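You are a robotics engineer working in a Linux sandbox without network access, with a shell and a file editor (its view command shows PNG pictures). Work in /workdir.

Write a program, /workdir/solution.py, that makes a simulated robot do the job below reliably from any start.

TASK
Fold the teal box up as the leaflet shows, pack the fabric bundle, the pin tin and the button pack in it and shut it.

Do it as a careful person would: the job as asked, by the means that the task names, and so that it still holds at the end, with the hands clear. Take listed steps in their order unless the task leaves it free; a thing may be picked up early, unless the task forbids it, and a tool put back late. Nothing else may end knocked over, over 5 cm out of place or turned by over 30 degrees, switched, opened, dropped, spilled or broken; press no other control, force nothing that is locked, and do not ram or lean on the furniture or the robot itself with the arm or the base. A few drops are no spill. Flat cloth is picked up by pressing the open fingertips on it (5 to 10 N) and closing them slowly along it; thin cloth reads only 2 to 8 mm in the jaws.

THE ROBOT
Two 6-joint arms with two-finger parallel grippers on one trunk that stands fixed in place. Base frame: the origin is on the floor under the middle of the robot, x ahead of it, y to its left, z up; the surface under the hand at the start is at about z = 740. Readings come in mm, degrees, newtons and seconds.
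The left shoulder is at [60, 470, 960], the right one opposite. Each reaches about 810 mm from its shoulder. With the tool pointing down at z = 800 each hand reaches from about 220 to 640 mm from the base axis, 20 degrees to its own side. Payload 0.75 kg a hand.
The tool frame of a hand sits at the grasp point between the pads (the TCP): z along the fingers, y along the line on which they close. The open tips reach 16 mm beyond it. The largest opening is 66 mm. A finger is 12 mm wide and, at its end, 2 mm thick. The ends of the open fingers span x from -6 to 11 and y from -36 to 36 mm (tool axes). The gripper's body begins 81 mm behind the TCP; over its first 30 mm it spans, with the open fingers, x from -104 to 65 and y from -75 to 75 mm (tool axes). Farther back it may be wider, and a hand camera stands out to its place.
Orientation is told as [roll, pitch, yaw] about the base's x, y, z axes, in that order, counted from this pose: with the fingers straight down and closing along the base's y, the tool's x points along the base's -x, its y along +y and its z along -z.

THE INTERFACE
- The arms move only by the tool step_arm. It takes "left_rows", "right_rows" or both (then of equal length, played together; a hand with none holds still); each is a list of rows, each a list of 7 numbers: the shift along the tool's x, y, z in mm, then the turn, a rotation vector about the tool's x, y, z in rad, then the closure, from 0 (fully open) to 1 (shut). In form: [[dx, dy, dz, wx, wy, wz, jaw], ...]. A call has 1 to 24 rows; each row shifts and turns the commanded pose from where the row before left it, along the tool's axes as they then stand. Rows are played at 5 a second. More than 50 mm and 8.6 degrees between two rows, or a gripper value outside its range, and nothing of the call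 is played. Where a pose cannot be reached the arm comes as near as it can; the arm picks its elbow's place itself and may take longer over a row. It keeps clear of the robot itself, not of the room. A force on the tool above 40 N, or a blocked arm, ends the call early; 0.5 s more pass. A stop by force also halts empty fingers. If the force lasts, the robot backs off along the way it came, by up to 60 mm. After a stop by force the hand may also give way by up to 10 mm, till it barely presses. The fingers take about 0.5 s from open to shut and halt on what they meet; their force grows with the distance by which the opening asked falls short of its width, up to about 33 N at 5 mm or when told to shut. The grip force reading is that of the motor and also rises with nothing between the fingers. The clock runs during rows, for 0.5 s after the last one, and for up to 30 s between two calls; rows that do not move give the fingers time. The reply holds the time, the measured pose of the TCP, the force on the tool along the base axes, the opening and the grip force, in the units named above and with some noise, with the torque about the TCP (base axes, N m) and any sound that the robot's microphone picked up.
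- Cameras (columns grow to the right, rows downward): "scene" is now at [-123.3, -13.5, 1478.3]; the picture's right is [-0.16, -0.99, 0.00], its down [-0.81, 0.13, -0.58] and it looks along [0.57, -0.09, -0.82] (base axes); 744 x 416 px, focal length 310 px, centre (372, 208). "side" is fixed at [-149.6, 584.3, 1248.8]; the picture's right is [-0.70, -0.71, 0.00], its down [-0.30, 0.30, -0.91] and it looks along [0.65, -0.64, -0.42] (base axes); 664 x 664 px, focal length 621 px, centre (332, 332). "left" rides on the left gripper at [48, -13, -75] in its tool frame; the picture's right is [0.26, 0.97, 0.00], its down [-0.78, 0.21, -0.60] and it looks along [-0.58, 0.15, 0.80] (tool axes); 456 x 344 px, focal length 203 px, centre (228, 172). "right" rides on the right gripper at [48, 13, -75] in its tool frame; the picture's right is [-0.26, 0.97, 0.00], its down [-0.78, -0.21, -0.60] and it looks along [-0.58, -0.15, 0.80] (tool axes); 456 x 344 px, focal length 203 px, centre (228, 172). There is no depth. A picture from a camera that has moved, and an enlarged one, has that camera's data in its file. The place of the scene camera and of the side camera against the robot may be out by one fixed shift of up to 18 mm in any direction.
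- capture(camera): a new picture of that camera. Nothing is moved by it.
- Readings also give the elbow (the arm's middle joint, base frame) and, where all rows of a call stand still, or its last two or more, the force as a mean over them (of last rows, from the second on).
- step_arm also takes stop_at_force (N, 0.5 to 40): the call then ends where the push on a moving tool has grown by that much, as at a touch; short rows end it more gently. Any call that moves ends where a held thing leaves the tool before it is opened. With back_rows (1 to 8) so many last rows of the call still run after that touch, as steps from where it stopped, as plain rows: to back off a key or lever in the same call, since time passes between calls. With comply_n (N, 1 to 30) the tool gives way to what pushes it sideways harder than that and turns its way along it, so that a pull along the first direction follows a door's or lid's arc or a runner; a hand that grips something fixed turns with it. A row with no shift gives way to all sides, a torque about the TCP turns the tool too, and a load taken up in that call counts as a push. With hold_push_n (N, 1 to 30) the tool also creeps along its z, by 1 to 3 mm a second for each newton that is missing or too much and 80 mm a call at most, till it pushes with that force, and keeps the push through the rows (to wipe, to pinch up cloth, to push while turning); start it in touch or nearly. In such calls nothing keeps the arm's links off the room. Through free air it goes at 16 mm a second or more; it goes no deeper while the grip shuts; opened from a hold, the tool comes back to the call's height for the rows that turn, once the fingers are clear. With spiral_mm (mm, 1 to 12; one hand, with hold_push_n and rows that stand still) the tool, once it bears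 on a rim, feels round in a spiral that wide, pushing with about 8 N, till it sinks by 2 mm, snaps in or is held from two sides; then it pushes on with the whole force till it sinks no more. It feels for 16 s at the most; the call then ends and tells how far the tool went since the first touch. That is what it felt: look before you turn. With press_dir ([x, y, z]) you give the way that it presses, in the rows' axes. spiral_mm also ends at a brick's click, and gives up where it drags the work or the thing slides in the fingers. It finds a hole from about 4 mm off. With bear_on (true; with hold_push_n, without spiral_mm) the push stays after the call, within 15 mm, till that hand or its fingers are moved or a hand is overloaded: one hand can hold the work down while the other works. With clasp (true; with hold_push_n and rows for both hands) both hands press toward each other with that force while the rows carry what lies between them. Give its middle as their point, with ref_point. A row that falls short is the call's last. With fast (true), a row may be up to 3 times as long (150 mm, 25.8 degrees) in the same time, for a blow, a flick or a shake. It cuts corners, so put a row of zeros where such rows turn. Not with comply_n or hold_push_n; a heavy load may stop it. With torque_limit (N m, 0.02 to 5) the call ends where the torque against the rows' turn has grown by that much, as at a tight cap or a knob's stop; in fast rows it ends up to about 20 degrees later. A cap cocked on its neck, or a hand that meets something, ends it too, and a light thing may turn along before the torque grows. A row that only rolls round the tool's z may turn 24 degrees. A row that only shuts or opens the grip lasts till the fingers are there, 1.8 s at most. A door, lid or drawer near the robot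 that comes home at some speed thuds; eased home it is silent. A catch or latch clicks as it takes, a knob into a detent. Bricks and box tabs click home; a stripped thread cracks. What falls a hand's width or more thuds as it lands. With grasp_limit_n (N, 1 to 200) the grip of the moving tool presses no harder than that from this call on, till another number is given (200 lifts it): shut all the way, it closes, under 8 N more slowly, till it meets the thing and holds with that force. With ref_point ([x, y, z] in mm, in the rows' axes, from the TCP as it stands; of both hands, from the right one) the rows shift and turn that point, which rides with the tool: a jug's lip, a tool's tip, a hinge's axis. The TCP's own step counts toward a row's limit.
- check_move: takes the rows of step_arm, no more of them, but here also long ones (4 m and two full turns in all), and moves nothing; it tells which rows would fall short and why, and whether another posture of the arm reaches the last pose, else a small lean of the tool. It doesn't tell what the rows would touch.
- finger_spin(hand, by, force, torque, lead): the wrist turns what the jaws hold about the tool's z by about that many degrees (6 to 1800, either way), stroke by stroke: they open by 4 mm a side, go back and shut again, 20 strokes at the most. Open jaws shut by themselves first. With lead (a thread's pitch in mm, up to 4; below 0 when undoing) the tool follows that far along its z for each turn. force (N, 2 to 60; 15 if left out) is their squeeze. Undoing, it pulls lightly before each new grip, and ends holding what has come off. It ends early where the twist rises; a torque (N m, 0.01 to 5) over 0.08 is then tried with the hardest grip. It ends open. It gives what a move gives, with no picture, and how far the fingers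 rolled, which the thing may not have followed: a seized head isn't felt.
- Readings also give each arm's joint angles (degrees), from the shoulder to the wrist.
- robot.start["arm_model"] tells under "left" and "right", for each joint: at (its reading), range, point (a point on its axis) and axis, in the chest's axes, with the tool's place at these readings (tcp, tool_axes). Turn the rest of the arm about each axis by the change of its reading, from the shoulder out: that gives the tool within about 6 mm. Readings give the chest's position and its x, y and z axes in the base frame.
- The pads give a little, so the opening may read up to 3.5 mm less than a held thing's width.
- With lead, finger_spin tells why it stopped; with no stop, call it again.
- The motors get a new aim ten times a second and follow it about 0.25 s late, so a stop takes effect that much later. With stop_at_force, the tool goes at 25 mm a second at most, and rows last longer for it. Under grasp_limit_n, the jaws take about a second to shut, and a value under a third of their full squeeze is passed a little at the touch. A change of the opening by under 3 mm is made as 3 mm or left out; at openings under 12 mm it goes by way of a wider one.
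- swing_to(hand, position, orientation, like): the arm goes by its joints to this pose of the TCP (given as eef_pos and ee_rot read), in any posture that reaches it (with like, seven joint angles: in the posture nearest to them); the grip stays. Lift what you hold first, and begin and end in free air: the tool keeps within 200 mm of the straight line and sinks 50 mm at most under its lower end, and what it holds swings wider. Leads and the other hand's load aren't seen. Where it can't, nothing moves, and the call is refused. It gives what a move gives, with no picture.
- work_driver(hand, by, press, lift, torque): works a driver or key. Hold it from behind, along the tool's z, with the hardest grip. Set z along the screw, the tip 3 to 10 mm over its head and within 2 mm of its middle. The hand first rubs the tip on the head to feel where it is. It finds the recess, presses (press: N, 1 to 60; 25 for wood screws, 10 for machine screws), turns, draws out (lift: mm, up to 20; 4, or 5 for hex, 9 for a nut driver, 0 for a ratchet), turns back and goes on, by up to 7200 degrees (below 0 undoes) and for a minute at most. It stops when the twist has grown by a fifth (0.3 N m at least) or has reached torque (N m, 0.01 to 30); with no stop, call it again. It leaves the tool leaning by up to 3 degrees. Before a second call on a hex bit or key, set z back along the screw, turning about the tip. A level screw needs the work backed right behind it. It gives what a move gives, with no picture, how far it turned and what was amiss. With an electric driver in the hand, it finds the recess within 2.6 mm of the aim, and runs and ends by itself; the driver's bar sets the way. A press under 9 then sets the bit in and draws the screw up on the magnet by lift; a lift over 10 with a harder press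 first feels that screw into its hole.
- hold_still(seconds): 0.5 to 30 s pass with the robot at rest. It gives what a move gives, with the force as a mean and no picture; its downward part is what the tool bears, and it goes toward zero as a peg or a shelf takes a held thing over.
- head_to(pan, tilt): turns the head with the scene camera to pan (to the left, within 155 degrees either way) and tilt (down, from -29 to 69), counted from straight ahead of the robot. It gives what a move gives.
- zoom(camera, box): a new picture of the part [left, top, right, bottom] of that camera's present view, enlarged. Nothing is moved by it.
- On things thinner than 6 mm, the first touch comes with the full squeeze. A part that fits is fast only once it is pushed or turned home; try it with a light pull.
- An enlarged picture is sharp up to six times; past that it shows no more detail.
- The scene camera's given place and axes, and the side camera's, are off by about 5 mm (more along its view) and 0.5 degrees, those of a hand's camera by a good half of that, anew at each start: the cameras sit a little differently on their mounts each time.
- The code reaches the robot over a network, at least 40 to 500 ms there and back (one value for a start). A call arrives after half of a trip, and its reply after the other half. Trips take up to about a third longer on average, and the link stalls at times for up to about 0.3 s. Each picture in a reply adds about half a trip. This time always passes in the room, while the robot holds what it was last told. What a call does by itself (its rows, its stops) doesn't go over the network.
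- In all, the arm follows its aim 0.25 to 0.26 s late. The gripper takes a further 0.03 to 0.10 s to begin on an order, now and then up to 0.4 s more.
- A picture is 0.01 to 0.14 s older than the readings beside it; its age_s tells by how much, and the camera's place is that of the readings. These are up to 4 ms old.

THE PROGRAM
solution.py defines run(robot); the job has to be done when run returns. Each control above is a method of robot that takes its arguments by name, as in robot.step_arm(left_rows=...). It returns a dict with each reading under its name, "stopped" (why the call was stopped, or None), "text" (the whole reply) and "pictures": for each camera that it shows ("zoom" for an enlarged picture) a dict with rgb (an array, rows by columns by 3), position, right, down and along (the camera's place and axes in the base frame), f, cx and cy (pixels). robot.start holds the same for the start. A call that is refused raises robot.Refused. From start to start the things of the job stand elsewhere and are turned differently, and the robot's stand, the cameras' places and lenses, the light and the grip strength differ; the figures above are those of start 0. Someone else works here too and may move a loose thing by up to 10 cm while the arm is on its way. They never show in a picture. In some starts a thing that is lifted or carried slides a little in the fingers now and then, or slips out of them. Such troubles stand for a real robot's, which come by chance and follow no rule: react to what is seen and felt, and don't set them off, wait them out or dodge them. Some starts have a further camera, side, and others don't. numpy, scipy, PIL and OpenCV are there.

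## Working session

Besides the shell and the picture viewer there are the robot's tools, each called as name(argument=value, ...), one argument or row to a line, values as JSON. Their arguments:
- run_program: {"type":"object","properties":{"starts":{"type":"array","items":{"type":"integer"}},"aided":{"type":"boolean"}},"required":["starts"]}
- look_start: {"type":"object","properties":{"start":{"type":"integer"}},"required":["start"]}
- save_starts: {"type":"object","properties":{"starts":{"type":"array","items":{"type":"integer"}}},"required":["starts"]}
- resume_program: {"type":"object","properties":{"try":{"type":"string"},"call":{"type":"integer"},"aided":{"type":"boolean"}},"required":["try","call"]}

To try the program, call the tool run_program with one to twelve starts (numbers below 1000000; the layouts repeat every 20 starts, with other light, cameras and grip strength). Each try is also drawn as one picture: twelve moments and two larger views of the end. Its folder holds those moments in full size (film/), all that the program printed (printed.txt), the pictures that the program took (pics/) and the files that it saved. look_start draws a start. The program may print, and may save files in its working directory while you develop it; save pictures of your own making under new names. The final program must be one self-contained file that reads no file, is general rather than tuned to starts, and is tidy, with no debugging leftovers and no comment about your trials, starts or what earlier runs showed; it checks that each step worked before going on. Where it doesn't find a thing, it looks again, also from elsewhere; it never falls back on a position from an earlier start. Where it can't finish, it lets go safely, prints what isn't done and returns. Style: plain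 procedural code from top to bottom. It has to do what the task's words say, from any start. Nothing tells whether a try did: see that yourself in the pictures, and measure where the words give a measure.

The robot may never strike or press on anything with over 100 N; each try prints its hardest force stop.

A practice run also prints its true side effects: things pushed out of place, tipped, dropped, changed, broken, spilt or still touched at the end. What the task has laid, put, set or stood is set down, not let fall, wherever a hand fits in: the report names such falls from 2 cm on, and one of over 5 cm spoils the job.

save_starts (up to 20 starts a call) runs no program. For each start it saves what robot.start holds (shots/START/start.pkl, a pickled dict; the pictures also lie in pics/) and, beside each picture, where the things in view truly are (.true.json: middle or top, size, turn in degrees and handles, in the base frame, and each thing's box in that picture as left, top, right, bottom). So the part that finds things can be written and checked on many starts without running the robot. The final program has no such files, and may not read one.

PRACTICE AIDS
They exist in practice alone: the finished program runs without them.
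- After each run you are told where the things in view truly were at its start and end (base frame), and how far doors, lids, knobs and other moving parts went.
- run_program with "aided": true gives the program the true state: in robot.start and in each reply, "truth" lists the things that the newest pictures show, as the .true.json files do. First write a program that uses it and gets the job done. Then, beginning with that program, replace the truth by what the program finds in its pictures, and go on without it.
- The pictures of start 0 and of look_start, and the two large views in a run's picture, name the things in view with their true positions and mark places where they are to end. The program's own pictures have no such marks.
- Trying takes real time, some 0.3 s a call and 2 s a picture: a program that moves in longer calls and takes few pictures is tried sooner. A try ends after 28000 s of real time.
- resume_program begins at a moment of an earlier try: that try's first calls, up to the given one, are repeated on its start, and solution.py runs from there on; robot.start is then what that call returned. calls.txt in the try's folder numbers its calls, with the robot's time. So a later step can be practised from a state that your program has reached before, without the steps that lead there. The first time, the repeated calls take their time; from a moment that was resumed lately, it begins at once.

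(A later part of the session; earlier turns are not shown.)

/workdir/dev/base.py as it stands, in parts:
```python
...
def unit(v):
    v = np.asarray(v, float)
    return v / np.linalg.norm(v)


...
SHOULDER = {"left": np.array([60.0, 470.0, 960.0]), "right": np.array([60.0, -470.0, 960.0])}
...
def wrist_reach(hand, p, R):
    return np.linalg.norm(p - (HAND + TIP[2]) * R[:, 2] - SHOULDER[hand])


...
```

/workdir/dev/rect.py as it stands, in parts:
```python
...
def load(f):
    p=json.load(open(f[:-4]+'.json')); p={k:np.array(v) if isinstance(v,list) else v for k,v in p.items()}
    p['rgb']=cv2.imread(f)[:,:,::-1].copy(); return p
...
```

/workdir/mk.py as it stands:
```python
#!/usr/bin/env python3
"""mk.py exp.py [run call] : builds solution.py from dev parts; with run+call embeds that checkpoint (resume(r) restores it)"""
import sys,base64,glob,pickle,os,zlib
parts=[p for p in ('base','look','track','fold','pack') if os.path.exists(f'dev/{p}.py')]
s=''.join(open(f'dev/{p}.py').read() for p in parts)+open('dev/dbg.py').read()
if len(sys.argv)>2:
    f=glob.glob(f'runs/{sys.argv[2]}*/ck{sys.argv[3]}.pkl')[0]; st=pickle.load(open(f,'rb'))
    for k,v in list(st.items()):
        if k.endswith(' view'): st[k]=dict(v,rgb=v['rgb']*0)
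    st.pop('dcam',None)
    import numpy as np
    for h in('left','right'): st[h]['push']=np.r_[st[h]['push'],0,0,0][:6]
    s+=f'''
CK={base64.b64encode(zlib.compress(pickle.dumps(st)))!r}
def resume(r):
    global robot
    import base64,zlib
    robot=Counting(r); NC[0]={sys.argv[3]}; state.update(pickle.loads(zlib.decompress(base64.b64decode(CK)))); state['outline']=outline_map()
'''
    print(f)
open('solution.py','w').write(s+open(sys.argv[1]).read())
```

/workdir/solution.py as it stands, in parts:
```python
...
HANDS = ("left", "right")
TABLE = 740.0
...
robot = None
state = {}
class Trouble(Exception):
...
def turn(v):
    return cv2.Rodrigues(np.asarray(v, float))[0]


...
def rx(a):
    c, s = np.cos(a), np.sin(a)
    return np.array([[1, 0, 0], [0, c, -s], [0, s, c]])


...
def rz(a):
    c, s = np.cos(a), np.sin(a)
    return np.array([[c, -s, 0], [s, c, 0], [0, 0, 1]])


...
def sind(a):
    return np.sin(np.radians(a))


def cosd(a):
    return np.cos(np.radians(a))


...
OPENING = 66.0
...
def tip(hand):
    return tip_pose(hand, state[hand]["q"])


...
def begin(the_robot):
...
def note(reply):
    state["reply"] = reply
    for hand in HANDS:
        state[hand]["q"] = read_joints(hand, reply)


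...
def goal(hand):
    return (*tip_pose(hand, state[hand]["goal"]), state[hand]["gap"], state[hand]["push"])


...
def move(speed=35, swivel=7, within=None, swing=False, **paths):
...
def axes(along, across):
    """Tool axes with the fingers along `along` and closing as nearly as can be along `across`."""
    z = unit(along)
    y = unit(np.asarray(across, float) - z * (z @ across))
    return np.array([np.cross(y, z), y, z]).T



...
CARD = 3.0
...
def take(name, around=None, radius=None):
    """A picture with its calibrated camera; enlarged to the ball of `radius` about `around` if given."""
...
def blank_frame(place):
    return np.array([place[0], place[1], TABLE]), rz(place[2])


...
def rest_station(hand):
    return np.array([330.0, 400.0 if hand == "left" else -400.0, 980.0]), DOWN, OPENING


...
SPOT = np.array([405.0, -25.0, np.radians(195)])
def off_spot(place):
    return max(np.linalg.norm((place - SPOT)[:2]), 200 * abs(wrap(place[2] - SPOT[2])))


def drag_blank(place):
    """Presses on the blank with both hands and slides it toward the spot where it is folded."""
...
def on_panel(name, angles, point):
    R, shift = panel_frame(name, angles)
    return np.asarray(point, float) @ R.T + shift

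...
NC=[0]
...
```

View /tmp/m.png

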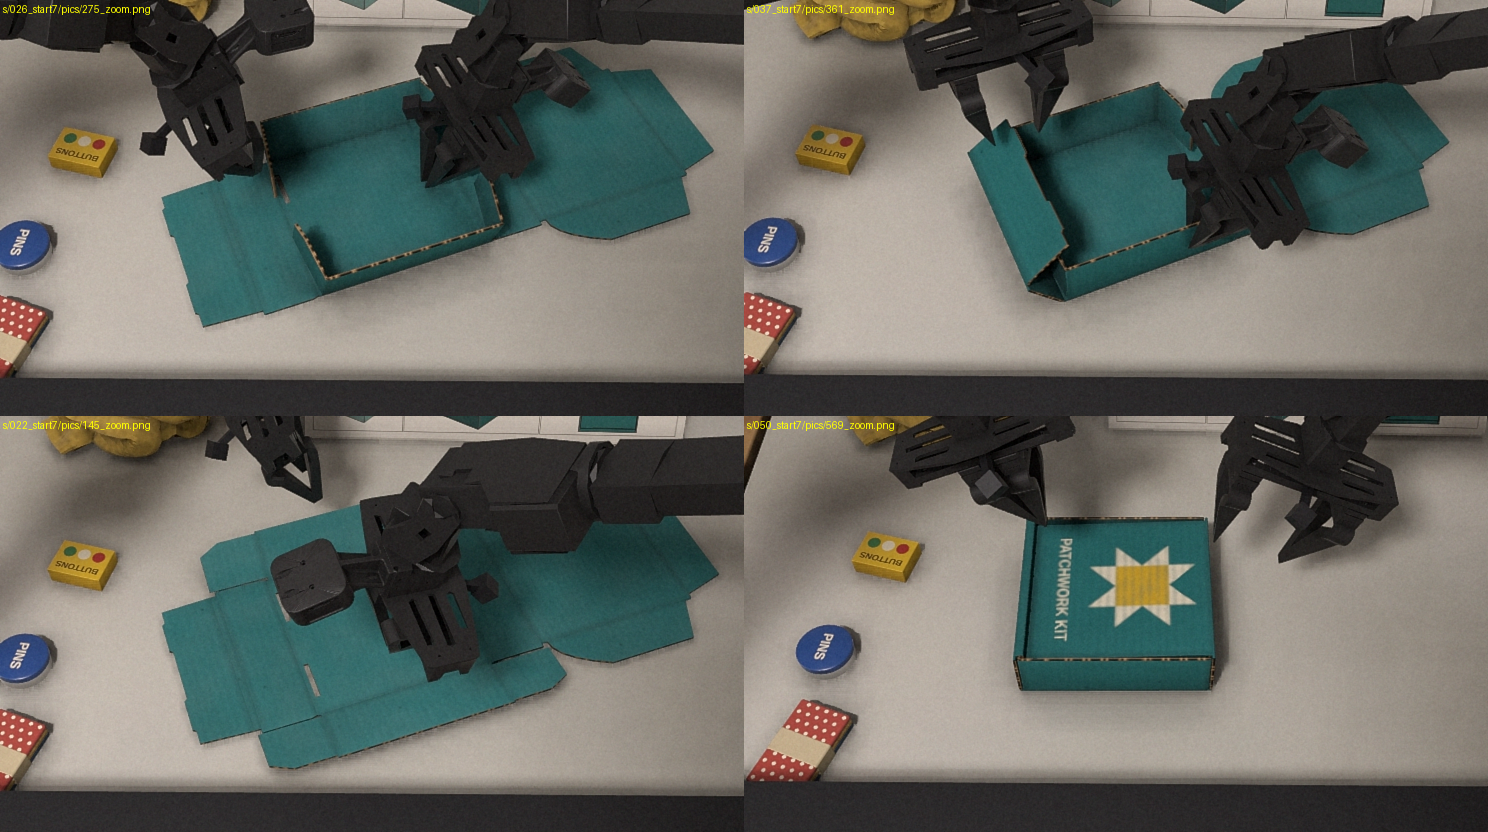

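```bash
cd /workdir && cp dev/fold.py dev/fold_old.py && cat > dev/fold.py <<'EOF'

# ---------------------------------------------------------------- hands on the box

SIDES = {1: "near", -1: "far"}
ENDS = {-1: "front", 1: "back"}
SIDE_HINGE = 81.5
WALL = 51.0
FRONT_HINGE = -86.6
FRONT_LENGTH = 106.4
SANDWICH = -83.3
LID_HINGE = 137.4
LID_LENGTH = 163.4
WING_HINGE = 77.2
LID_SPOT = np.array([400.0, 15.0, np.radians(182)])


def on_box(*p):
    return state["box"][0] + state["box"][1] @ np.array(p, float)


def along_box(*v):
    return state["box"][1] @ np.array(v, float)


def folded(name):
    return state["fold"].get(name, 0.0)


def tool_on_box(lean_x, lean_y, across):
    """Tool axes whose top leans toward the box's +x and +y by these angles; the fingers close along `across`."""
    return axes(along_box(-np.tan(np.radians(lean_x)), -np.tan(np.radians(lean_y)), -1), along_box(*across))


def finger_at(point, R, gap, outward, depth=0):
    """The station that has the inner face of the finger on the `outward` side at `point`, `depth` above its end."""
    side = np.sign(R[:, 1] @ outward)
    return point - side * R[:, 1] * (gap / 2 + 0.07 * depth) + depth * R[:, 2], R, gap


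def lifted(station, by):
    return station[0] + [0, 0, by], *station[1:3]


def pushing(station, *force):
    return *station[:3], along_box(*force)


def come_over(above=8, within=1.5, height=115, **stations):
    """Brings hands by a high way to `above` over their stations."""
    move(**{hand: lifted(s, max(above, TABLE + height - s[0][2])) for hand, s in stations.items()}, swing=True, speed=45)
    move(**{hand: lifted(s, above) for hand, s in stations.items()}, within=within)


def park(*hands, height=120):
    """Takes the load off the hands, lifts them straight up and takes them out of the scene camera's way."""
    here = {hand: (*tip(hand), state[hand]["gap"]) for hand in hands}
    move(**{hand: [s, lifted(s, max(10, TABLE + height - s[0][2]))] for hand, s in here.items()}, speed=25)
    move(**{hand: rest_station(hand) for hand in hands}, swing=True, speed=45)


def pin_station(hand, x, y, lean_x, lean_y, gap=6):
    return on_box(x, y, CARD + 1.5), tool_on_box(lean_x, lean_y, (1 if hand == "left" else -1, 0, 0)), gap


def hold_down(hand, station, force=18, sideways=0):
    move(**{hand: [station, pushing(station, sideways, 0, -force)]}, speed=8)


def wait(seconds):
    note(robot.hold_still(seconds=seconds))


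def repeat_until(done, step, what, tries=3):
    for _ in range(tries):
        if done():
            return
        step()
    if not done():
        raise Trouble(what)


# ---------------------------------------------------------------- sides and ears

def side_of(side):
    return SIDES[side] + " side"


def tip_up(side):
    """Pins the opposite side panel and tips the blank up by this side's edge, so that the pinned crease takes a set."""
    hand, other, y, lean, grip, top = ("right", "left", 0, 0, 5, 38) if side > 0 else ("left", "right", -20, -25, 3, 46)
    R = tool_on_box(side * 12, lean, (-1, 0, 0))
    low = 0.4 - 5 * sind(lean)
    raised = WALL * sind(max(folded(side_of(side)), 0))
    depth = np.clip(raised - low, 0, 12)
    span = np.array([2 * SIDE_HINGE + np.sqrt(WALL ** 2 - raised ** 2), max(raised, low)])

    def edge(angle, inward=0, up=0, out=0):
        x, z = rz(np.radians(angle))[:2, :2] @ (span + [out, 0])
        station = finger_at(on_box(side * (x - SIDE_HINGE), y, z), R, 50, along_box(side, 0, 0), depth)
        return pushing(station, -side * (inward * cosd(angle) + up * sind(angle)), 0, up * cosd(angle) - inward * sind(angle))

    pin = pin_station(other, -side * 90, y, *((-8, -28) if side > 0 else (16, 8)))
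    come_over(within=1, **{hand: edge(0, out=10), other: pin})
    hold_down(other, pin, 20)
    down = -3.0 * (depth < 12)
    move(**{hand: edge(0, 0, down, 10)}, speed=4)
    move(**{hand: [edge(0, grip / 2, down), edge(0, grip, down / 2)], other: pushing(pin, side * grip * 0.7, 0, -20)}, speed=3)
    move(**{hand: [edge(3, grip, 0.5)] + [edge(a, grip, 1.5) for a in np.linspace(12, top, 4)]}, speed=9)
    wait(2)
    move(**{hand: [edge(top - 15, grip / 2), edge(top / 3, 1), edge(2, 1), edge(2, out=14)], other: pushing(pin, 0, 0, -20)}, speed=10)
    park(*HANDS)
    locate("near side", "far side")


def fold_side(side):
    """Gets a finger under the raised edge of a side and folds it well past upright, for it springs back."""
    hand, other, y, lean = ("right", "left", 10, 15) if side > 0 else ("left", "right", -20, -28)
    R = tool_on_box(side * 10, lean, (-1, 0, 0))
    name, start = side_of(side), folded(side_of(side))
    first = np.clip(WALL * sind(start) - 0.4 - 5 * sind(abs(lean)), 0, 14)

    def against(angle, force=1.0, out=0):
        depth = np.interp(angle, [35, 60, 70, 90], [first, 14, 14, 0])
        point = on_box(*on_panel(name, {name: angle}, (side * np.interp(angle, [70, 90], [132.5, 116.5]), y, 0)))
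        station = finger_at(point + along_box(side * out, 0, 0), R, 30 + 2 * out, along_box(side, 0, 0), depth)
        return pushing(station, -side * force * sind(max(angle, 60)), 0, force * cosd(max(angle, 60)))

    pin = pin_station(other, -35, -30, 0, -30) if side > 0 else pin_station(other, 50, -5, 15, 22)
    come_over(within=1, **{hand: against(start, 0, 10), other: pin})
    hold_down(other, pin, 16, side)
    move(**{hand: [pushing(against(start, 0, 10), 0, 0, -1), pushing(against(start), -side * 2, 0, -1)]}, speed=4)
    move(**{hand: [against(a, 2 if a < 50 else 1) for a in np.linspace(start + 10, 150, 9)]}, speed=6)
    wait(7)
    move(**{hand: [against(110, 0), against(85, 0), lifted(against(80, 0), 30)]}, speed=15)
    park(*HANDS)
    locate("near side", "far side", expect={name: 80})


def raise_sides():
    repeat_until(lambda: folded("far side") > 5, lambda: (keep_at_spot(), tip_up(1)), "the far side can't be lifted", 5)
    repeat_until(lambda: folded("near side") > 5, lambda: (keep_at_spot(), tip_up(-1)), "the near side can't be lifted", 4)
    for side in (-1, 1):
        repeat_until(lambda: folded(side_of(side)) > 70, lambda: (keep_at_spot(), fold_side(side)), f"the {side_of(side)} isn't up")


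def ear_of(side, end):
    return f"{SIDES[side]} {ENDS[end]} ear"


def ear_station(side, end, angle):
    """The outer finger low against an ear that is folded by `angle`."""
    ear = ear_of(side, end)
    R = tool_on_box(0 if end < 0 else 5, end * 22, (-1, 0, 0))
    point = on_box(*on_panel(ear, {side_of(side): 86, ear: angle}, (side * 96, end * 125, 0)))
    point = point + along_box(0, end * 5 * min(angle / 20, 1), 0)
    return pushing(finger_at(point, R, 30, along_box(side, 0, 0)), -0.5 * side * cosd(angle), -0.5 * end * sind(angle), 0)


def fold_ears(end):
    """Sweeps those ears of one end that aren't in yet well past square, while the other hand holds the floor."""
    hand, other = ("left", "right") if end < 0 else ("right", "left")
    pin = pin_station(other, 0, 55, 0, 20, 46) if end < 0 else pin_station(other, 0, -30, 0, -25, 46)
    come_over(**{other: pin})
    hold_down(other, pin)
    for side in SIDES:
        if folded(ear_of(side, end)) < 70:
            wide = finger_at(on_box(side * 114, end * 124, 17), ear_station(side, end, 0)[1], 54, along_box(side, 0, 0))
            come_over(48, 3, 90, **{hand: wide})
            move(**{hand: [wide] + [ear_station(side, end, a) for a in (0, 25, 50, 75, 100, 120, 141)]}, speed=7)
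            wait(5)
            move(**{hand: [ear_station(side, end, a)[:3] for a in (105, 70)] + [lifted(ear_station(side, end, 65), 60)]}, speed=15)
    park(*HANDS)
    ears = [ear_of(side, end) for side in SIDES]
    locate("near side", "far side", *ears, expect=dict.fromkeys(ears, 82))


def tuck_ears():
    for end in (1, -1):
        repeat_until(lambda: min(folded(ear_of(side, end)) for side in SIDES) > 70, lambda: (keep_at_spot(), fold_ears(end)),
                     f"the {ENDS[end]} ears aren't in")


# ---------------------------------------------------------------- the front wall

def near_wall_station(gap=0, x=SIDE_HINGE):
    return on_box(x, 30, 28), tool_on_box(0, 20, (-1, 0, 0)), gap


def pinch_near_wall():
    """Takes the near side between the right fingers, stands it upright and holds the tray down by it."""
    x = SIDE_HINGE + 26 / np.tan(np.radians(np.clip(folded("near side"), 60, 90)))
    come_over(50, 2, right=near_wall_station(50, x + 3))
    move(right=[near_wall_station(50, x + 3), near_wall_station(24, x)], speed=12, within=1.5)
    move(right=[near_wall_station(0, x)] * 4, grasp_limit_n=20)
    move(right=near_wall_station(), speed=3, within=1)
    if not 0.5 < state["reply"]["right_width"] < 8:
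        raise Trouble("the near side isn't between the fingers")


def raise_front():
    """Lifts the tray's front off the table, gets a finger under the front panels and folds them upright."""
    R = tool_on_box(0, -40, (0, -1, 0))
    held = near_wall_station()

    def under(point, depth=0):
        return finger_at(point, R, OPENING, along_box(0, -1, 0), depth)

    def against(angle, force=0.6):
        depth = np.interp(angle, [46, 60], [16, 0])
        length = FRONT_LENGTH - np.interp(angle, [46, 60], [0, 20])
        point = on_box(*on_panel("front", {"front": angle}, (25, FRONT_HINGE - length, 0)))
        return pushing(under(point, depth), 0, force * sind(angle), force * cosd(angle))

    come_over(6, left=under(on_box(25, -206, 3)))
    move(right=(held[0] + [0, 0, 12], turn(along_box(np.radians(-4), 0, 0)) @ held[1], 0), speed=3, within=1.5)
    debug("lifted")
    move(left=[under(on_box(25, -206, 3)), under(on_box(25, -181, 3))], speed=5)
    move(left=against(10, 0), right=[held, pushing(held, 0, 0, -8)], speed=3)
    debug("lowered")
    move(left=[against(a) for a in (20, 33, 46, 60, 75, 89)], speed=7)
    debug("front up")
    wait(4)
    move(left=[against(60, 0), under(on_box(25, -175, 120))], speed=15)
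    park("left", height=150)
    locate("front", "top", "inner", "near side", "far side", expect={"front": 42, "near side": 90})


def roll_over():
    """Folds the wall top over the ears, with both sides held upright, and the inner wall down against the front wall."""
    held = near_wall_station()

    def finger(x, y, z, gap, force=(0, 0, 0), lean=(-28, -24), roll=0):
        across = (-cosd(roll), -sind(roll), 0)
        return pushing(finger_at(on_box(x, y, z), tool_on_box(*lean, across), gap, -along_box(*across)), *force)

    press = (0, 0, -1.5)
    come_over(0, 2, 130, left=finger(-46, -180, 56, 66))
    move(left=[finger(-46, -140, 58, 66, (0, 0.5, 0)), finger(-46, -110, 71, 66, (0, 0.7, 0)), finger(-44, -86, 71, 66, (0, 1.2, 0))],
         right=pushing(held, -2.5, -0.7, -8), speed=5)
    debug("wall up")
    move(left=[finger(-35, -86, 71, 52, (1, 1.2, 0))] * 2, speed=3)
    debug("side in")
    move(left=[finger(-35, -70, 67, 52, (1, 1, -1)), finger(-35, -62, 58, 52, (1, 0.5, -2))], speed=3)
    debug("top over")
    move(left=[finger(-38, -60, 56, 66, press), finger(-38, -60, 54, 66, press, (-24, -22), 10), finger(-44, -60, 54, 66, press, (-18, -18), 45),
               finger(-44, -60, 52, 56, press, (-8, -12), 90)], right=pushing(held, 0.5, 0, -8), speed=5)
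    debug("rolled")
    move(left=[finger(-44, -57, 42, 44, press, (-6, -10), 90), finger(-44, -56, 34, 36, press, (-6, -6), 90),
               finger(-44, -56, 20, 34, press, (-6, -2), 90), finger(-44, -56, 6, 33, (0, 0, -1), (-6, 0), 90)], speed=4)
    debug("floor")
    move(left=[finger(-44, -64, 6, 25, lean=(-6, 0), roll=90), finger(-44, -72, 6, 17, lean=(-6, 0), roll=90)], speed=2)
    squeeze = (on_box(-44, SANDWICH, 6), tool_on_box(-6, 0, (0, -1, 0)), 0)
    move(left=[squeeze] * 4, grasp_limit_n=10)
    move(left=pushing(squeeze, 0, 0, -3))
    debug("squeezed")


def let_go(hand, gap=36):
    p, R = tip(hand)
    move(**{hand: [(p, R, state[hand]["gap"])] + [(p, R, gap)] * 2}, grasp_limit_n=200)


def press_tabs_home():
    let_go("right")
    park("right")
    locate("front", "top", "inner", "near side", "far side", expect={"front": 90, "top": 75, "inner": 103, "near side": 90, "far side": 89})
    top = (on_box(62, SANDWICH + 1, 54), tool_on_box(22, 16, (1, 0, 0)), 2)
    move(right=(on_box(85, 30, 110), *top[1:]), swing=True)
    come_over(12, 1, 95, right=top)
    move(right=top, speed=3)
    for force in (10, 18, 25, 31):
        move(right=[pushing(top, 0, 0, -force)] * 2, speed=3)
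        debug(f"press {force}")
        if "click" in state["reply"].get("heard", ""):
            break
    park("right", height=100)
    let_go("left", 40)
    park("left")
    locate("front", "top", "inner", "near side", "far side", expect={"front": 90, "top": 80, "inner": 99, "near side": 90, "far side": 89})


def latched():
    return folded("front") > 84 and folded("top") + folded("inner") > 168


def close_front():
    keep_at_spot()
    pinch_near_wall()
    repeat_until(lambda: folded("front") > 20, raise_front, "the front wall can't be raised")
    roll_over()
    press_tabs_home()


# ---------------------------------------------------------------- back wall, wings and flap

def on_lid(x, length, above=0, back=None, lid=None):
    """A point `length` from the lid's crease and `above` its middle plane, on the side that ends up inside."""
    angles = {"back": folded("back") if back is None else back, "lid": folded("lid") if lid is None else lid}
    return on_box(*on_panel("lid", angles, (x, LID_HINGE + length, CARD / 2 + above)))


def tool_on_lid(rise, skew=0, roll=0):
    """Tool axes that point down along a panel rising by `rise` and close across its faces."""
    up, face = along_box(0, cosd(rise), sind(rise)), along_box(0, -sind(rise), cosd(rise))
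    return turn(up * np.radians(roll)) @ axes(-cosd(skew) * up - sind(skew) * along_box(1, 0, 0), face)


def front_wall_station(box, gap=0, tilt=0):
    """The left fingers round the finished front wall of a box, tipped by `tilt` about its front edge."""
    origin, B = box
    T, edge = rx(np.radians(tilt)), np.array([0, -88.0, 0])
    return origin + B @ (edge + T @ ([0, SANDWICH, 14] - edge)), B @ T @ axes([0, 0, -1], (0, -1, 0)), gap


def pinch_front_wall():
    come_over(60, left=front_wall_station(state["box"], 40))
    move(left=[front_wall_station(state["box"], 40), front_wall_station(state["box"], 22)], speed=12, within=1)
    move(left=[front_wall_station(state["box"])] * 4, grasp_limit_n=20)
    if not 4 < state["reply"]["left_width"] < 18:
        raise Trouble("the front wall isn't between the fingers")
    move(left=front_wall_station(blank_frame(LID_SPOT)), speed=8, swivel=3, within=1.5)
    state["box"] = blank_frame(LID_SPOT)


def lift_lid():
    """Tips the tray so that the lid leaves the table, and sets it down again with a finger under the lid."""
    def hook(y, z):
        return finger_at(on_box(0, y, z), tool_on_box(0, 48, (0, -1, 0)), 60, along_box(0, 1, 0))

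    pinch_front_wall()
    move(left=front_wall_station(state["box"], tilt=18), speed=4, swivel=4, within=1.5)
    debug("tilted")
    move(right=hook(385, 70), swing=True)
    move(right=[hook(372, 10), hook(318, 10), hook(315, 50)], speed=10)
    move(left=pushing(front_wall_station(state["box"]), 0, 0, -10), speed=4)
    debug("down")
    move(right=[hook(300, 90), hook(275, 140)], speed=10)
    wait(2)
    debug("hooked")
    move(right=[hook(305, 85), hook(330, 45), hook(385, 45)], speed=15)
    let_go("left")
    park(*HANDS)
    locate("back", "lid", "flap", expect={"back": 5, "lid": 20})


def pin_tray():
    pin = pin_station("left", 0, 35, 0, -32, OPENING)
    come_over(8, 2, left=pin)
    hold_down("left", pin, 20)


def reach_for_lid(station):
    """Brings the right hand to a station beyond the lid's end by a way that stays behind the lid."""
    move(right=(station[0] + along_box(0, 40, 40), *station[1:3]), swing=True)
    move(right=station, within=3)


def leave_lid():
    p, R = tip("right")
    move(right=(p + along_box(0, 30, 30), R, state["right"]["gap"]))
    move(right=rest_station("right"), swing=True, speed=45)


def raise_back():
    """Pinches the lid and pulls it up taut, which folds the back wall rather than the lid's weaker crease."""
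    back, lid = folded("back"), folded("lid")

    def grip(back, lid, gap=0, pull=0, length=150):
        station = on_lid(0, length, 0, back, lid), tool_on_lid(back + lid, 16), gap
        return pushing(station, 0, pull * cosd(back + lid), pull * sind(back + lid))

    reach_for_lid(grip(back, lid, 56, length=228))
    move(right=[grip(back, lid, 50), grip(back, lid, 14)], speed=15, within=2)
    move(right=[grip(back, lid)] * 3, grasp_limit_n=200)
    move(right=[grip(b, 12, pull=4) for b in np.linspace(back + 15, 91, 4)], speed=10)
    debug("back up")
    wait(4)
    move(right=[grip(70, 15), grip(48, 18), grip(48, 18, 50), grip(42, 18, 50)], speed=12)
    move(right=grip(42, 18, 56, length=228), speed=20)
    leave_lid()
    locate("back", "lid", "flap", expect={"back": 38, "lid": 20})


def wing_of(side):
    return SIDES[side] + " wing"


def roll_wing(side):
    """Pinches a wing and turns it about its crease."""
    rise = folded("back") + folded("lid")
    start = folded(wing_of(side))

    def wing(angle, gap=0, length=126, out=32):
        return on_lid(side * (WING_HINGE + out * cosd(angle)), length, out * sind(angle)), tool_on_lid(rise, side * angle / 6, -side * angle), gap

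    reach_for_lid(wing(start, 50, 225, 40))
    move(right=[wing(start, 50, 160, 40), wing(start, 30)], speed=25, within=2)
    move(right=[wing(start)] * 4, grasp_limit_n=8)
    move(right=[wing(a) for a in np.linspace(start, 122, 5)], speed=6)
    wait(2)
    move(right=[wing(100), wing(82), wing(77, 20), wing(72, 20), wing(72, 20, 165), wing(72, 20, 225)], speed=15, grasp_limit_n=200)
    leave_lid()
    locate("back", "lid", "flap", wing_of(side), expect={wing_of(side): 66})


def sweep_wing(side):
    """With one finger behind the lid, wipes the half-folded wing down onto it with the other."""
    R = tool_on_lid(folded("back") + folded("lid"))

    def jaws(x, gap, behind, length=118):
        return on_lid(side * x, length, gap / 2 - CARD / 2 - behind), R, gap

    reach_for_lid(jaws(132, 46, 17, 215))
    move(right=jaws(125, 46, 17), speed=20, within=2)
    move(right=[pushing(s, -1.5 * side, 0, 0) for s in (jaws(100, 46, 17), jaws(75, 44, 14), jaws(48, 36, 2))] + [jaws(44, 22, 0)] * 2, speed=6)
    debug("swept")
    wait(4)
    move(right=[jaws(50, 40, 0), jaws(55, 62, 6), jaws(55, 62, 6, 228)], speed=20)
    leave_lid()
    locate("back", "lid", "flap", wing_of(side), expect={wing_of(side): 87})


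def fold_flap():
    rise, start = folded("back") + folded("lid"), folded("flap")

    def flap(angle, gap=0, out=26):
        return on_lid(0, LID_LENGTH + out * cosd(angle), out * sind(angle)), tool_on_lid(rise + angle, 15 + 25 * (angle / 120) ** 2), gap

    reach_for_lid(flap(start, 50, 70))
    move(right=flap(start, 30), speed=20, within=2)
    move(right=[flap(start)] * 4, grasp_limit_n=8)
    move(right=[flap(a) for a in np.linspace(start, 120, 5)], speed=6)
    debug("flap")
    wait(4)
    move(right=[flap(95), flap(78), flap(73, 20), flap(68, 24), flap(68, 24, 70)], speed=15, grasp_limit_n=200)
    move(right=lifted(goal("right"), 40))
    leave_lid()
    locate("back", "lid", "flap", expect={"flap": 67})


def prepare_lid():
    repeat_until(lambda: folded("back") + folded("lid") > 10, lift_lid, "the lid can't be lifted off the table")
    pin_tray()
    repeat_until(lambda: folded("back") > 22, raise_back, "the back wall can't be raised")
    for side in SIDES:
        repeat_until(lambda: folded(wing_of(side)) > 50, lambda: roll_wing(side), f"the {wing_of(side)} can't be folded")
        repeat_until(lambda: folded(wing_of(side)) > 80, lambda: sweep_wing(side), f"the {wing_of(side)} doesn't stay folded")
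    repeat_until(lambda: folded("flap") > 55, fold_flap, "the flap doesn't stay folded")
    park("left")
    locate("back", "lid")


# ---------------------------------------------------------------- shutting

def shut_lid():
    """The right fingers cradle back wall and lid from behind; the left backs the tray, then steers the flap in and presses."""
    back, lid = folded("back"), folded("lid")
    stop = (on_box(0, -90.5, 44), tool_on_box(0, -45, (0, -1, 0)), 0)

    def behind(point, rise, gap, finger, force=0):
        return pushing(finger_at(point, tool_on_box(0, 90 - rise, (0, -1, 0)), gap, along_box(0, 0, finger)), 0, -force, 0)

    def cradle(ajar, force):
        rise = np.degrees(np.arccos((1.5 - 1.5 * sind(ajar) + 16.4 * cosd(ajar)) / 64)) - ajar
        return behind(on_box(0, 89, 36), rise, 64, -1, force)

    def on_flap(ajar, angle, force=0, out=0):
        point = on_panel("flap", {"back": 90, "lid": 90 - ajar, "flap": angle}, (0, LID_HINGE + LID_LENGTH + 25, -1 - out))
        return pushing((on_box(*point), tool_on_box(0, -50, (0, -1, 0)), 0), 0, force * cosd(20), -force * sind(20))

    come_over(0, 3, 95, left=(on_box(0, -105, 44), *stop[1:]))
    move(left=stop, speed=10, within=1)
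    first = behind(on_lid(0, 75, -14), 18, 14, 1)
    move(right=(first[0] + along_box(0, 130, 60), *first[1:3]), swing=True)
    move(right=[(first[0] + along_box(0, 70, 0), *first[1:3]), first], within=3)
    steps = zip(np.linspace(back, 90, 4)[1:3], (66, 58), (20, 22), (44, 64))
    move(right=[behind(on_lid(0, length, -2.5, b, lid + 2), rise, gap, 1, 0.4) for b, length, rise, gap in steps], speed=7)
    move(right=[cradle(ajar, 0.8) for ajar in np.linspace(min(60, 88 - lid), 28, 4)], speed=6, swivel=3)
    debug("cradled")
    flap = folded("flap")
    move(right=cradle(28, 0.3), left=[(on_box(0, -120, 70), *stop[1:]), (on_box(0, -125, 130), *stop[1:])])
    move(left=on_flap(28, flap, out=12), within=1.5)
    move(right=[cradle(28, 0.3), cradle(28, 1.5), cradle(28, 2), cradle(28, 2)],
         left=[on_flap(28, flap), on_flap(28, flap + 7, 1.5), on_flap(26, 92, 2), on_flap(24, 104, 2)], speed=4)
    debug("flap in")
    move(right=cradle(14, 2), left=on_flap(11, 102, 2), speed=4, swivel=2)
    debug("lowered")
    move(right=cradle(10, 0.3), left=(on_box(0, -100, 85), *on_flap(11, 102)[1:3]), speed=8)
    R = tool_on_box(0, -25, (0, -1, 0))
    move(left=[(on_box(0, -90, 125), R, 0), (on_box(0, -55, 105), R, 0)])
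    move(left=[(on_box(0, -58, 58), R, 0), pushing((on_box(0, -58, 54), R, 0), 0, 0, -2)], speed=5)
    debug("pressed")
    p, R = tip("right")
    move(right=(p + along_box(0, 50, 40), R, 64))
    park(*HANDS)
    locate("back", "lid", expect={"back": 90, "lid": 90, "flap": 88})


def keep_at_spot():
    """Slides the box back to where both hands reach it, if it has strayed."""
    for _ in range(3):
        if off_spot(box_place()) < 22:
            return
        drag_blank(box_place())
        locate(expect_place=SPOT)
    raise Trouble("the box can't be slid to where both hands reach it")


def box_place():
    origin, B = state["box"]
    return np.array([origin[0], origin[1], np.arctan2(B[1, 0], B[0, 0])])
EOF
cat > dev/dbg.py <<'EOF'
import pickle, time
np.set_printoptions(precision=1, suppress=True, linewidth=200)
TRUE={}; NC=[0]; DATA=[]; VERBOSE=[True]
NAMES={'right side':'near side','left side':'far side','right front ear':'near front ear','left front ear':'far front ear','right back ear':'near back ear','left back ear':'far back ear',
 'front wall':'front','wall top':'top','inner wall':'inner','back wall':'back','lid':'lid','lid flap':'flap','right lid wing':'near wing','left lid wing':'far wing'}
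SHORT={'near side':'RS','far side':'LS','near front ear':'RFE','far front ear':'LFE','near back ear':'RBE','far back ear':'LBE','front':'FW','top':'WT','inner':'IW','back':'BW','lid':'L','flap':'LF','near wing':'RW','far wing':'LW'}
class Counting:
    def __init__(s,r): s.r=r; s.start=r.start; s.Refused=r.Refused
    def __getattr__(s,k):
        f=getattr(s.r,k)
        def g(**kw):
            o=f(**kw); NC[0]+=1
            if 'truth' in o and o.get('pictures'):
                TRUE.clear(); TRUE.update({t['name']:t for t in o['truth']})
            if o.get('stopped'): log('  stopped:',o['stopped'][:90])
            if o.get('heard'): log('  heard:',o['heard'])
            return o
        return g
def log(*a):
    open('log.txt','a').write(f'[{NC[0]}] '+' '.join(map(str,a))+'\n')
def true_fold(): return {NAMES[n[9:]]:t['now'] for n,t in TRUE.items() if n[9:] in NAMES and 'now' in t}
def truth_line():
    t=TRUE.get('teal box'); f=true_fold()
    return (f"box {[int(x) for x in t['centre']]} y{t['yaw']:.0f} t{t['tilt']} " if t else '')+' '.join(f"{SHORT[n]}={f[n]:.0f}" for n in SHORT if n in f and abs(f[n])>1.5)
def hands_line():
    c,B=state['box']; o=[]
    for h in HANDS:
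        p,R=tip(h); g=goal(h)
        if abs(p[1])<330: o.append(f"{h[0]} p={(B.T@(p-c)).round().astype(int)} e={(B.T@(p-g[0])).round().astype(int)} F={(B.T@np.array(state['reply'][h+'_wrist_force'])).round().astype(int)} w={state['reply'][h+'_width']}")
    return ' | '.join(o)
def debug(tag):
    if not VERBOSE[0]: return
    take('scene',on_box(0,40,40),200)
    log(' ',tag+':',truth_line(),'|',hands_line())
def checkpoint():
    pickle.dump({k:v for k,v in state.items() if k not in('outline',) and not k.startswith('_')},open(f'ck{NC[0]}.pkl','wb')); log('CHECKPOINT')
real_locate=globals().get('locate')
def aided_locate(*names,expect={},expect_place=None):
    import sys
    prior=dict(box=state['box'] if expect_place is None else blank_frame(expect_place),fold=dict(state['fold']),names=names,expect=expect)
    pic=take('scene',prior['box'][0]+prior['box'][1]@[0,70,50],220)
    t=TRUE['teal box']; state['box']=(np.array([*t['centre'][:2],740.]),rz(np.radians(t['yaw'])))
    state['fold'].update(expect); state['fold'].update(true_fold())
    tag=sys._getframe(1).f_code.co_name
    pickle.dump(dict(tag=tag,pic={k:pic[k] for k in('rgb','at','axes','f','cx','cy')},prior=prior,box=state['box'],fold=dict(state['fold']),truth=dict(TRUE),q={h:state[h]['q'] for h in HANDS}),open(f'loc{NC[0]}.pkl','wb'))
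    log(tag+':',truth_line()); checkpoint()
def guarded(f):
    import traceback
    try: f()
    except Exception as e:
        fr=[x for x in traceback.extract_tb(e.__traceback__) if x.name not in('move','guarded','repeat_until','<lambda>')]
        print('FAILED',NC[0],repr(e)[:150],[f'{x.name}:{x.lineno}' for x in fr[-3:]]); log('FAILED',repr(e))
        try: debug('failed')
        except Exception: pass
    print('end',NC[0],truth_line())
EOF
cat > dev/f1.py <<'EOF'
locate=aided_locate
def job():
    state['fold']={}
    log('cal',calibrate()); locate()
    raise_sides()
    tuck_ears()
    repeat_until(latched,close_front,"the front wall isn't latched",1)
    prepare_lid()
    shut_lid()
def run(r):
    begin(Counting(r)); guarded(job)
EOF
cat > dev/fake.py <<'EOF'
"""python3 dev/fake.py [-v] [dx dy dyaw]: dry run of the steps with perfect tracking; prints reach/singularity/clearance per move"""
import numpy as np, sys, traceback, pickle, glob
from scipy.spatial import cKDTree
G={'__name__':'x'}; exec(open('/workdir/solution.py').read(),G); st=G['state']
def grid(*r): return np.stack(np.meshgrid(*[np.linspace(a,b,max(2,int(abs(b-a)/8)+1)) for a,b in r]),-1).reshape(-1,3)
BODY=np.vstack([grid((-32,28),(-75,75),(-97,-125)),grid((-110,-62),(-22,22),(-105,-150)),grid((-62,-30),(-12,12),(-110,-130)),grid((-30,30),(-32,32),(-125,-235)),grid((40,62),(-22,22),(-85,-110))])
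def cloud(h,q,gap):
    p,R=G['tip_pose'](h,q); pts=[BODY]
    for s in np.arange(0,98,6):
        w=min(5+.37*s,29); a=gap/2+.07*s; b=gap/2+min(2+.45*s,29)
        for sg in(1,-1): pts.append(grid((-w,w),(sg*a,sg*b),(-s,-s)))
    P=p+np.vstack(pts)@R.T
    e,w,_,_=G['chain'](h,q); F=e+np.linspace(0,1,12)[:,None]*(w-e)
    return np.vstack([P]+[F+d*30 for d in np.r_[np.eye(3),-np.eye(3)]])
def boxcloud():
    import cv2; out=[]
    for n,(_,_,_,c) in G['PANELS'].items():
        c=np.array(c,np.float32); g=grid((c[:,0].min(),c[:,0].max()),(c[:,1].min(),c[:,1].max()),(1.5,1.5))
        g=g[[cv2.pointPolygonTest(c,(float(x),float(y)),True)>-1 for x,y,_ in g]]
        out.append(G['on_panel'](n,st['fold'],g)@st['box'][1].T+st['box'][0])
    return cKDTree(np.vstack(out))
n=[0,0]; SW=[False]
lj=G['lay_out_by_joints']
def lj2(*a): SW[0]=True; return lj(*a)
G['lay_out_by_joints']=lj2
def play(tracks,**o):
    L=len(next(iter(tracks.values()))); m={h:[999,0,9999,0,999,999] for h in tracks}; dm=999; bc=boxcloud() if SW[0] else None; SW[0]=False
    for k in range(L):
        for h,t in tracks.items():
            q,gap,push=t[k]; dq=np.degrees(np.abs(q-st[h]['goal']).max()); st[h].update(goal=q,q=q,gap=gap,push=push)
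            p,R=G['tip_pose'](h,q); a=m[h]; a[0]=min(a[0],abs(np.degrees(q[4]))); a[1]=max(a[1],G['wrist_reach'](h,p,R)); a[3]=max(a[3],dq)
        if k%3==0 or k==L-1 or bc:
            C={h:cloud(h,st[h]['q'],st[h]['gap']) for h in G['HANDS']}
            dm=min(dm,cKDTree(C['left']).query(C['right'][::2])[0].min())
            for h in tracks:
                c=C[h]; m[h][2]=min(m[h][2],np.maximum(c[:,0]-180,c[:,2]-830).min()); m[h][4]=min(m[h][4],c[:len(BODY),2].min()-740)
                if bc: m[h][5]=min(m[h][5],bc.query(c)[0].min())
    n[0]+=1+(L-1)//24; n[1]+=L*.2+.8
    f=[x for x in traceback.extract_stack() if x.filename=='<string>' and x.name not in('move','settle','<lambda>')]
    bad=dm<25 or any(a[0]<14 or a[1]>585 or a[2]<15 or a[3]>17 or a[4]<24 or a[5]<18 for a in m.values())
    if bad or '-v' in sys.argv: print('!' if bad else ' ',*[f'{x.name}:{x.lineno}' for x in f[-2:]],f'n{L} apart{dm:.0f}',*[f"| {h[0]} q4>{a[0]:.0f} reach{a[1]:.0f} plat{a[2]:.0f} dq{a[3]:.0f} body{a[4]:.0f} box{a[5]:.0f} q={np.degrees(st[h]['q']).round().astype(int)}" for h,a in m.items()])
class Rb:
    start={}; Refused=Exception
    def __getattr__(s,k): return lambda **kw: st['reply']
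def locate(*names,expect={},expect_place=None):
    st['fold'].update(expect); who=sys._getframe(1).f_code.co_name
    if who=='tip_up': st['fold'].update({'far side':9} if not st['fold'].get('far side') else {'far side':33,'near side':10})
    if who in('roll_wing','sweep_wing'): st['fold'].update(back=30,lid=24)
    if expect_place is not None: st['box']=G['blank_frame'](expect_place)
a=[float(x) for x in sys.argv[1:] if x!='-v']+[0,0,0]
def calibrate():
    st.update(pickle.load(open(glob.glob('/workdir/runs/020_start7/ck77.pkl')[0],'rb')))
    for h in G['HANDS']: st[h]['push']=np.zeros(6); st[h].update(offset=np.zeros(6),shift=np.zeros(3)); st[h]['goal']=st[h]['q']=G['posture'](h,*G['rest_station'](h)[:2])
    st['reply']=dict(st['reply'],left_width=9,right_width=3,heard='click'); st['box']=G['blank_frame'](G['SPOT']+[a[0],a[1],np.radians(a[2])])
G.update(play=play,FAKE=True,locate=locate,calibrate=calibrate,robot=Rb())
for k in('debug','checkpoint','learn_friction','note','take','log','print'): G[k]=lambda *a,**k:None
if 'fake_hook' in G: G['fake_hook']()
G['job'](); print('calls, seconds',n)
EOF
python3 mk.py dev/f1.py && python3 dev/fake.py
```

```text
! tip_up:805 come_over:753 n4 apart93 | r q4>40 reach450 plat12 dq5 body92 box999 q=[ 65  36  97 -14  40 150] | l q4>51 reach569 plat167 dq4 body50 box999 q=[ -40   60   53  -28   51 -128]
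! repeat_until:779 tip_up:808 n3 apart93 | r q4>39 reach444 plat12 dq0 body84 box999 q=[ 65  37  98 -15  39 151]
! repeat_until:779 tip_up:809 n5 apart83 | r q4>39 reach451 plat13 dq0 body84 box999 q=[ 64  37  96 -14  40 149] | l q4>50 reach568 plat161 dq0 body42 box999 q=[ -40   61   53  -29   50 -128]
! repeat_until:779 tip_up:812 n16 apart75 | r q4>40 reach494 plat10 dq2 body92 box999 q=[ 65  35  98 -14  40 151] | l q4>50 reach568 plat161 dq0 body42 box999 q=[ -40   61   53  -29   50 -128]
! tip_up:813 park:759 n11 apart96 | l q4>50 reach574 plat161 dq3 body42 box999 q=[ -40   51   50  -25   62 -135] | r q4>40 reach456 plat10 dq3 body92 box999 q=[ 65  24  94 -11  55 146]
! tip_up:805 come_over:752 n17 apart105 | l q4>75 reach590 plat162 dq5 body161 box99 q=[-37  58  35 -25  75  45] | r q4>45 reach458 plat82 dq8 body183 box112 q=[ 63  25  94  -9  45 144]
! tip_up:805 come_over:753 n4 apart105 | l q4>64 reach586 plat160 dq4 body61 box999 q=[-37  65  41 -27  64  50] | r q4>30 reach452 plat27 dq5 body80 box999 q=[ 63  37  97 -13  30 149]
! repeat_until:779 tip_up:812 n19 apart66 | l q4>61 reach586 plat160 dq3 body61 box999 q=[-37  66  39 -27  64  50] | r q4>29 reach447 plat27 dq0 body72 box999 q=[ 63  38  97 -13  29 149]
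! tip_up:813 park:759 n11 apart109 | l q4>64 reach593 plat160 dq3 body61 box999 q=[-37  59  32 -25  76  44] | r q4>29 reach459 plat27 dq3 body72 box999 q=[ 63  25  93  -9  46 144]
! tip_up:813 park:760 n17 apart115 | l q4>76 reach588 plat150 dq5 body183 box121 q=[-14 -13 117   0  77 -14] | r q4>47 reach454 plat94 dq8 body199 box126 q=[ 14 -13 117   0  77  14]
! shut_lid:1197 park:760 n8 apart183 | l q4>50 reach452 plat150 dq5 body201 box88 q=[-14 -13 117   0  77 -14] | r q4>52 reach446 plat150 dq5 body200 box1 q=[ 14 -13 117   0  77  14]
calls, seconds [186, 461.19999999999965]
```

```bash
cd /workdir && python3 - <<'EOF'
s=open('dev/fold.py').read()
s=s.replace('''def come_over(above=8, within=1.5, height=115, **stations):
    """Brings hands by a high way to `above` over their stations."""
    move(**{hand: lifted(s, max(above, TABLE + height - s[0][2])) for hand, s in stations.items()}, swing=True, speed=45)''','''def aloft(hand, station, height, least=0):
    """A station `height` over the table above the given one, drawn in where the arm would be stretched out."""
    p, R, gap = lifted(station, max(least, TABLE + height - station[0][2]))
    return p + unit((SHOULDER[hand] - p) * [1, 1, 0]) * max(0, wrist_reach(hand, p, R) - 580), R, gap


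def come_over(above=8, within=1.5, height=115, **stations):
    """Brings hands by a high way to `above` over their stations."""
    move(**{hand: aloft(hand, s, height, above) for hand, s in stations.items()}, swing=True, speed=45)''')
s=s.replace("[s, lifted(s, max(10, TABLE + height - s[0][2]))]","[s, aloft(hand, s, height, 10)]")
s=s.replace('("left", "right", -20, -25, 3, 46)\n    R = tool_on_box(side * 12, lean','("left", "right", -20, -27, 3, 46)\n    R = tool_on_box(side * 9, lean')
s=s.replace("(keep_at_spot(), tip_up(1))","tip_up(1)").replace("(keep_at_spot(), tip_up(-1))","tip_up(-1)").replace("(keep_at_spot(), fold_side(side))","fold_side(side)").replace("(keep_at_spot(), fold_ears(end))","fold_ears(end)")
s=s.replace('''takes a set."""
''','''takes a set."""
    keep_at_spot(14)
''').replace('''for it springs back."""
''','''for it springs back."""
    keep_at_spot(20)
''').replace('''holds the floor."""
''','''holds the floor."""
    keep_at_spot(30)
''').replace("def close_front():\n    keep_at_spot()","def close_front():\n    keep_at_spot(30)").replace("def keep_at_spot():","def keep_at_spot(within):").replace("off_spot(box_place()) < 22","off_spot(box_place()) < within")
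s=s.replace('''    move(**{hand: [edge(3, grip, 0.5)] + [edge(a, grip, 1.5) for a in np.linspace(12, top, 4)]}, speed=9)
''','''    move(**{hand: [edge(3, grip, 0.5)] + [edge(a, grip, 1.5) for a in np.linspace(12, top, 4)]}, speed=9)
    debug("tipped")
''').replace('''    wait(7)
''','''    debug("side")
    wait(7)
''')
open('dev/fold.py','w').write(s)
EOF
python3 mk.py dev/f1.py && python3 dev/fake.py | cut -c1-200; python3 dev/fake.py 12 -8 0 | cut -c1-100 | tail -12
```

```text
! repeat_until:785 tip_up:820 n16 apart72 | r q4>42 reach502 plat14 dq2 body93 box999 q=[ 64  36  96 -10  42 146] | l q4>50 reach568 plat161 dq0 body42 box999 q=[ -40   61   53  -29   50 -128]
! tip_up:821 park:765 n11 apart90 | l q4>50 reach574 plat161 dq3 body42 box999 q=[ -40   51   50  -25   62 -135] | r q4>42 reach463 plat14 dq3 body93 box999 q=[ 64  25  92  -8  58 143]
! shut_lid:1208 park:766 n8 apart183 | l q4>50 reach452 plat150 dq5 body201 box88 q=[-14 -13 117   0  77 -14] | r q4>52 reach446 plat150 dq5 body200 box1 q=[ 14 -13 117   0  77  14]
calls, seconds [186, 461.19999999999965]
! repeat_until:785 tip_up:820 n16 apart72 | r q4>42 reach502 plat14 dq2 body93 box999 q=[ 64  36  96
! tip_up:821 park:765 n11 apart90 | l q4>50 reach574 plat161 dq3 body42 box999 q=[ -40   51   50  -2
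! shut_lid:1208 park:766 n8 apart183 | l q4>50 reach452 plat150 dq5 body201 box88 q=[-14 -13 117   0
calls, seconds [193, 474.9999999999997]
```

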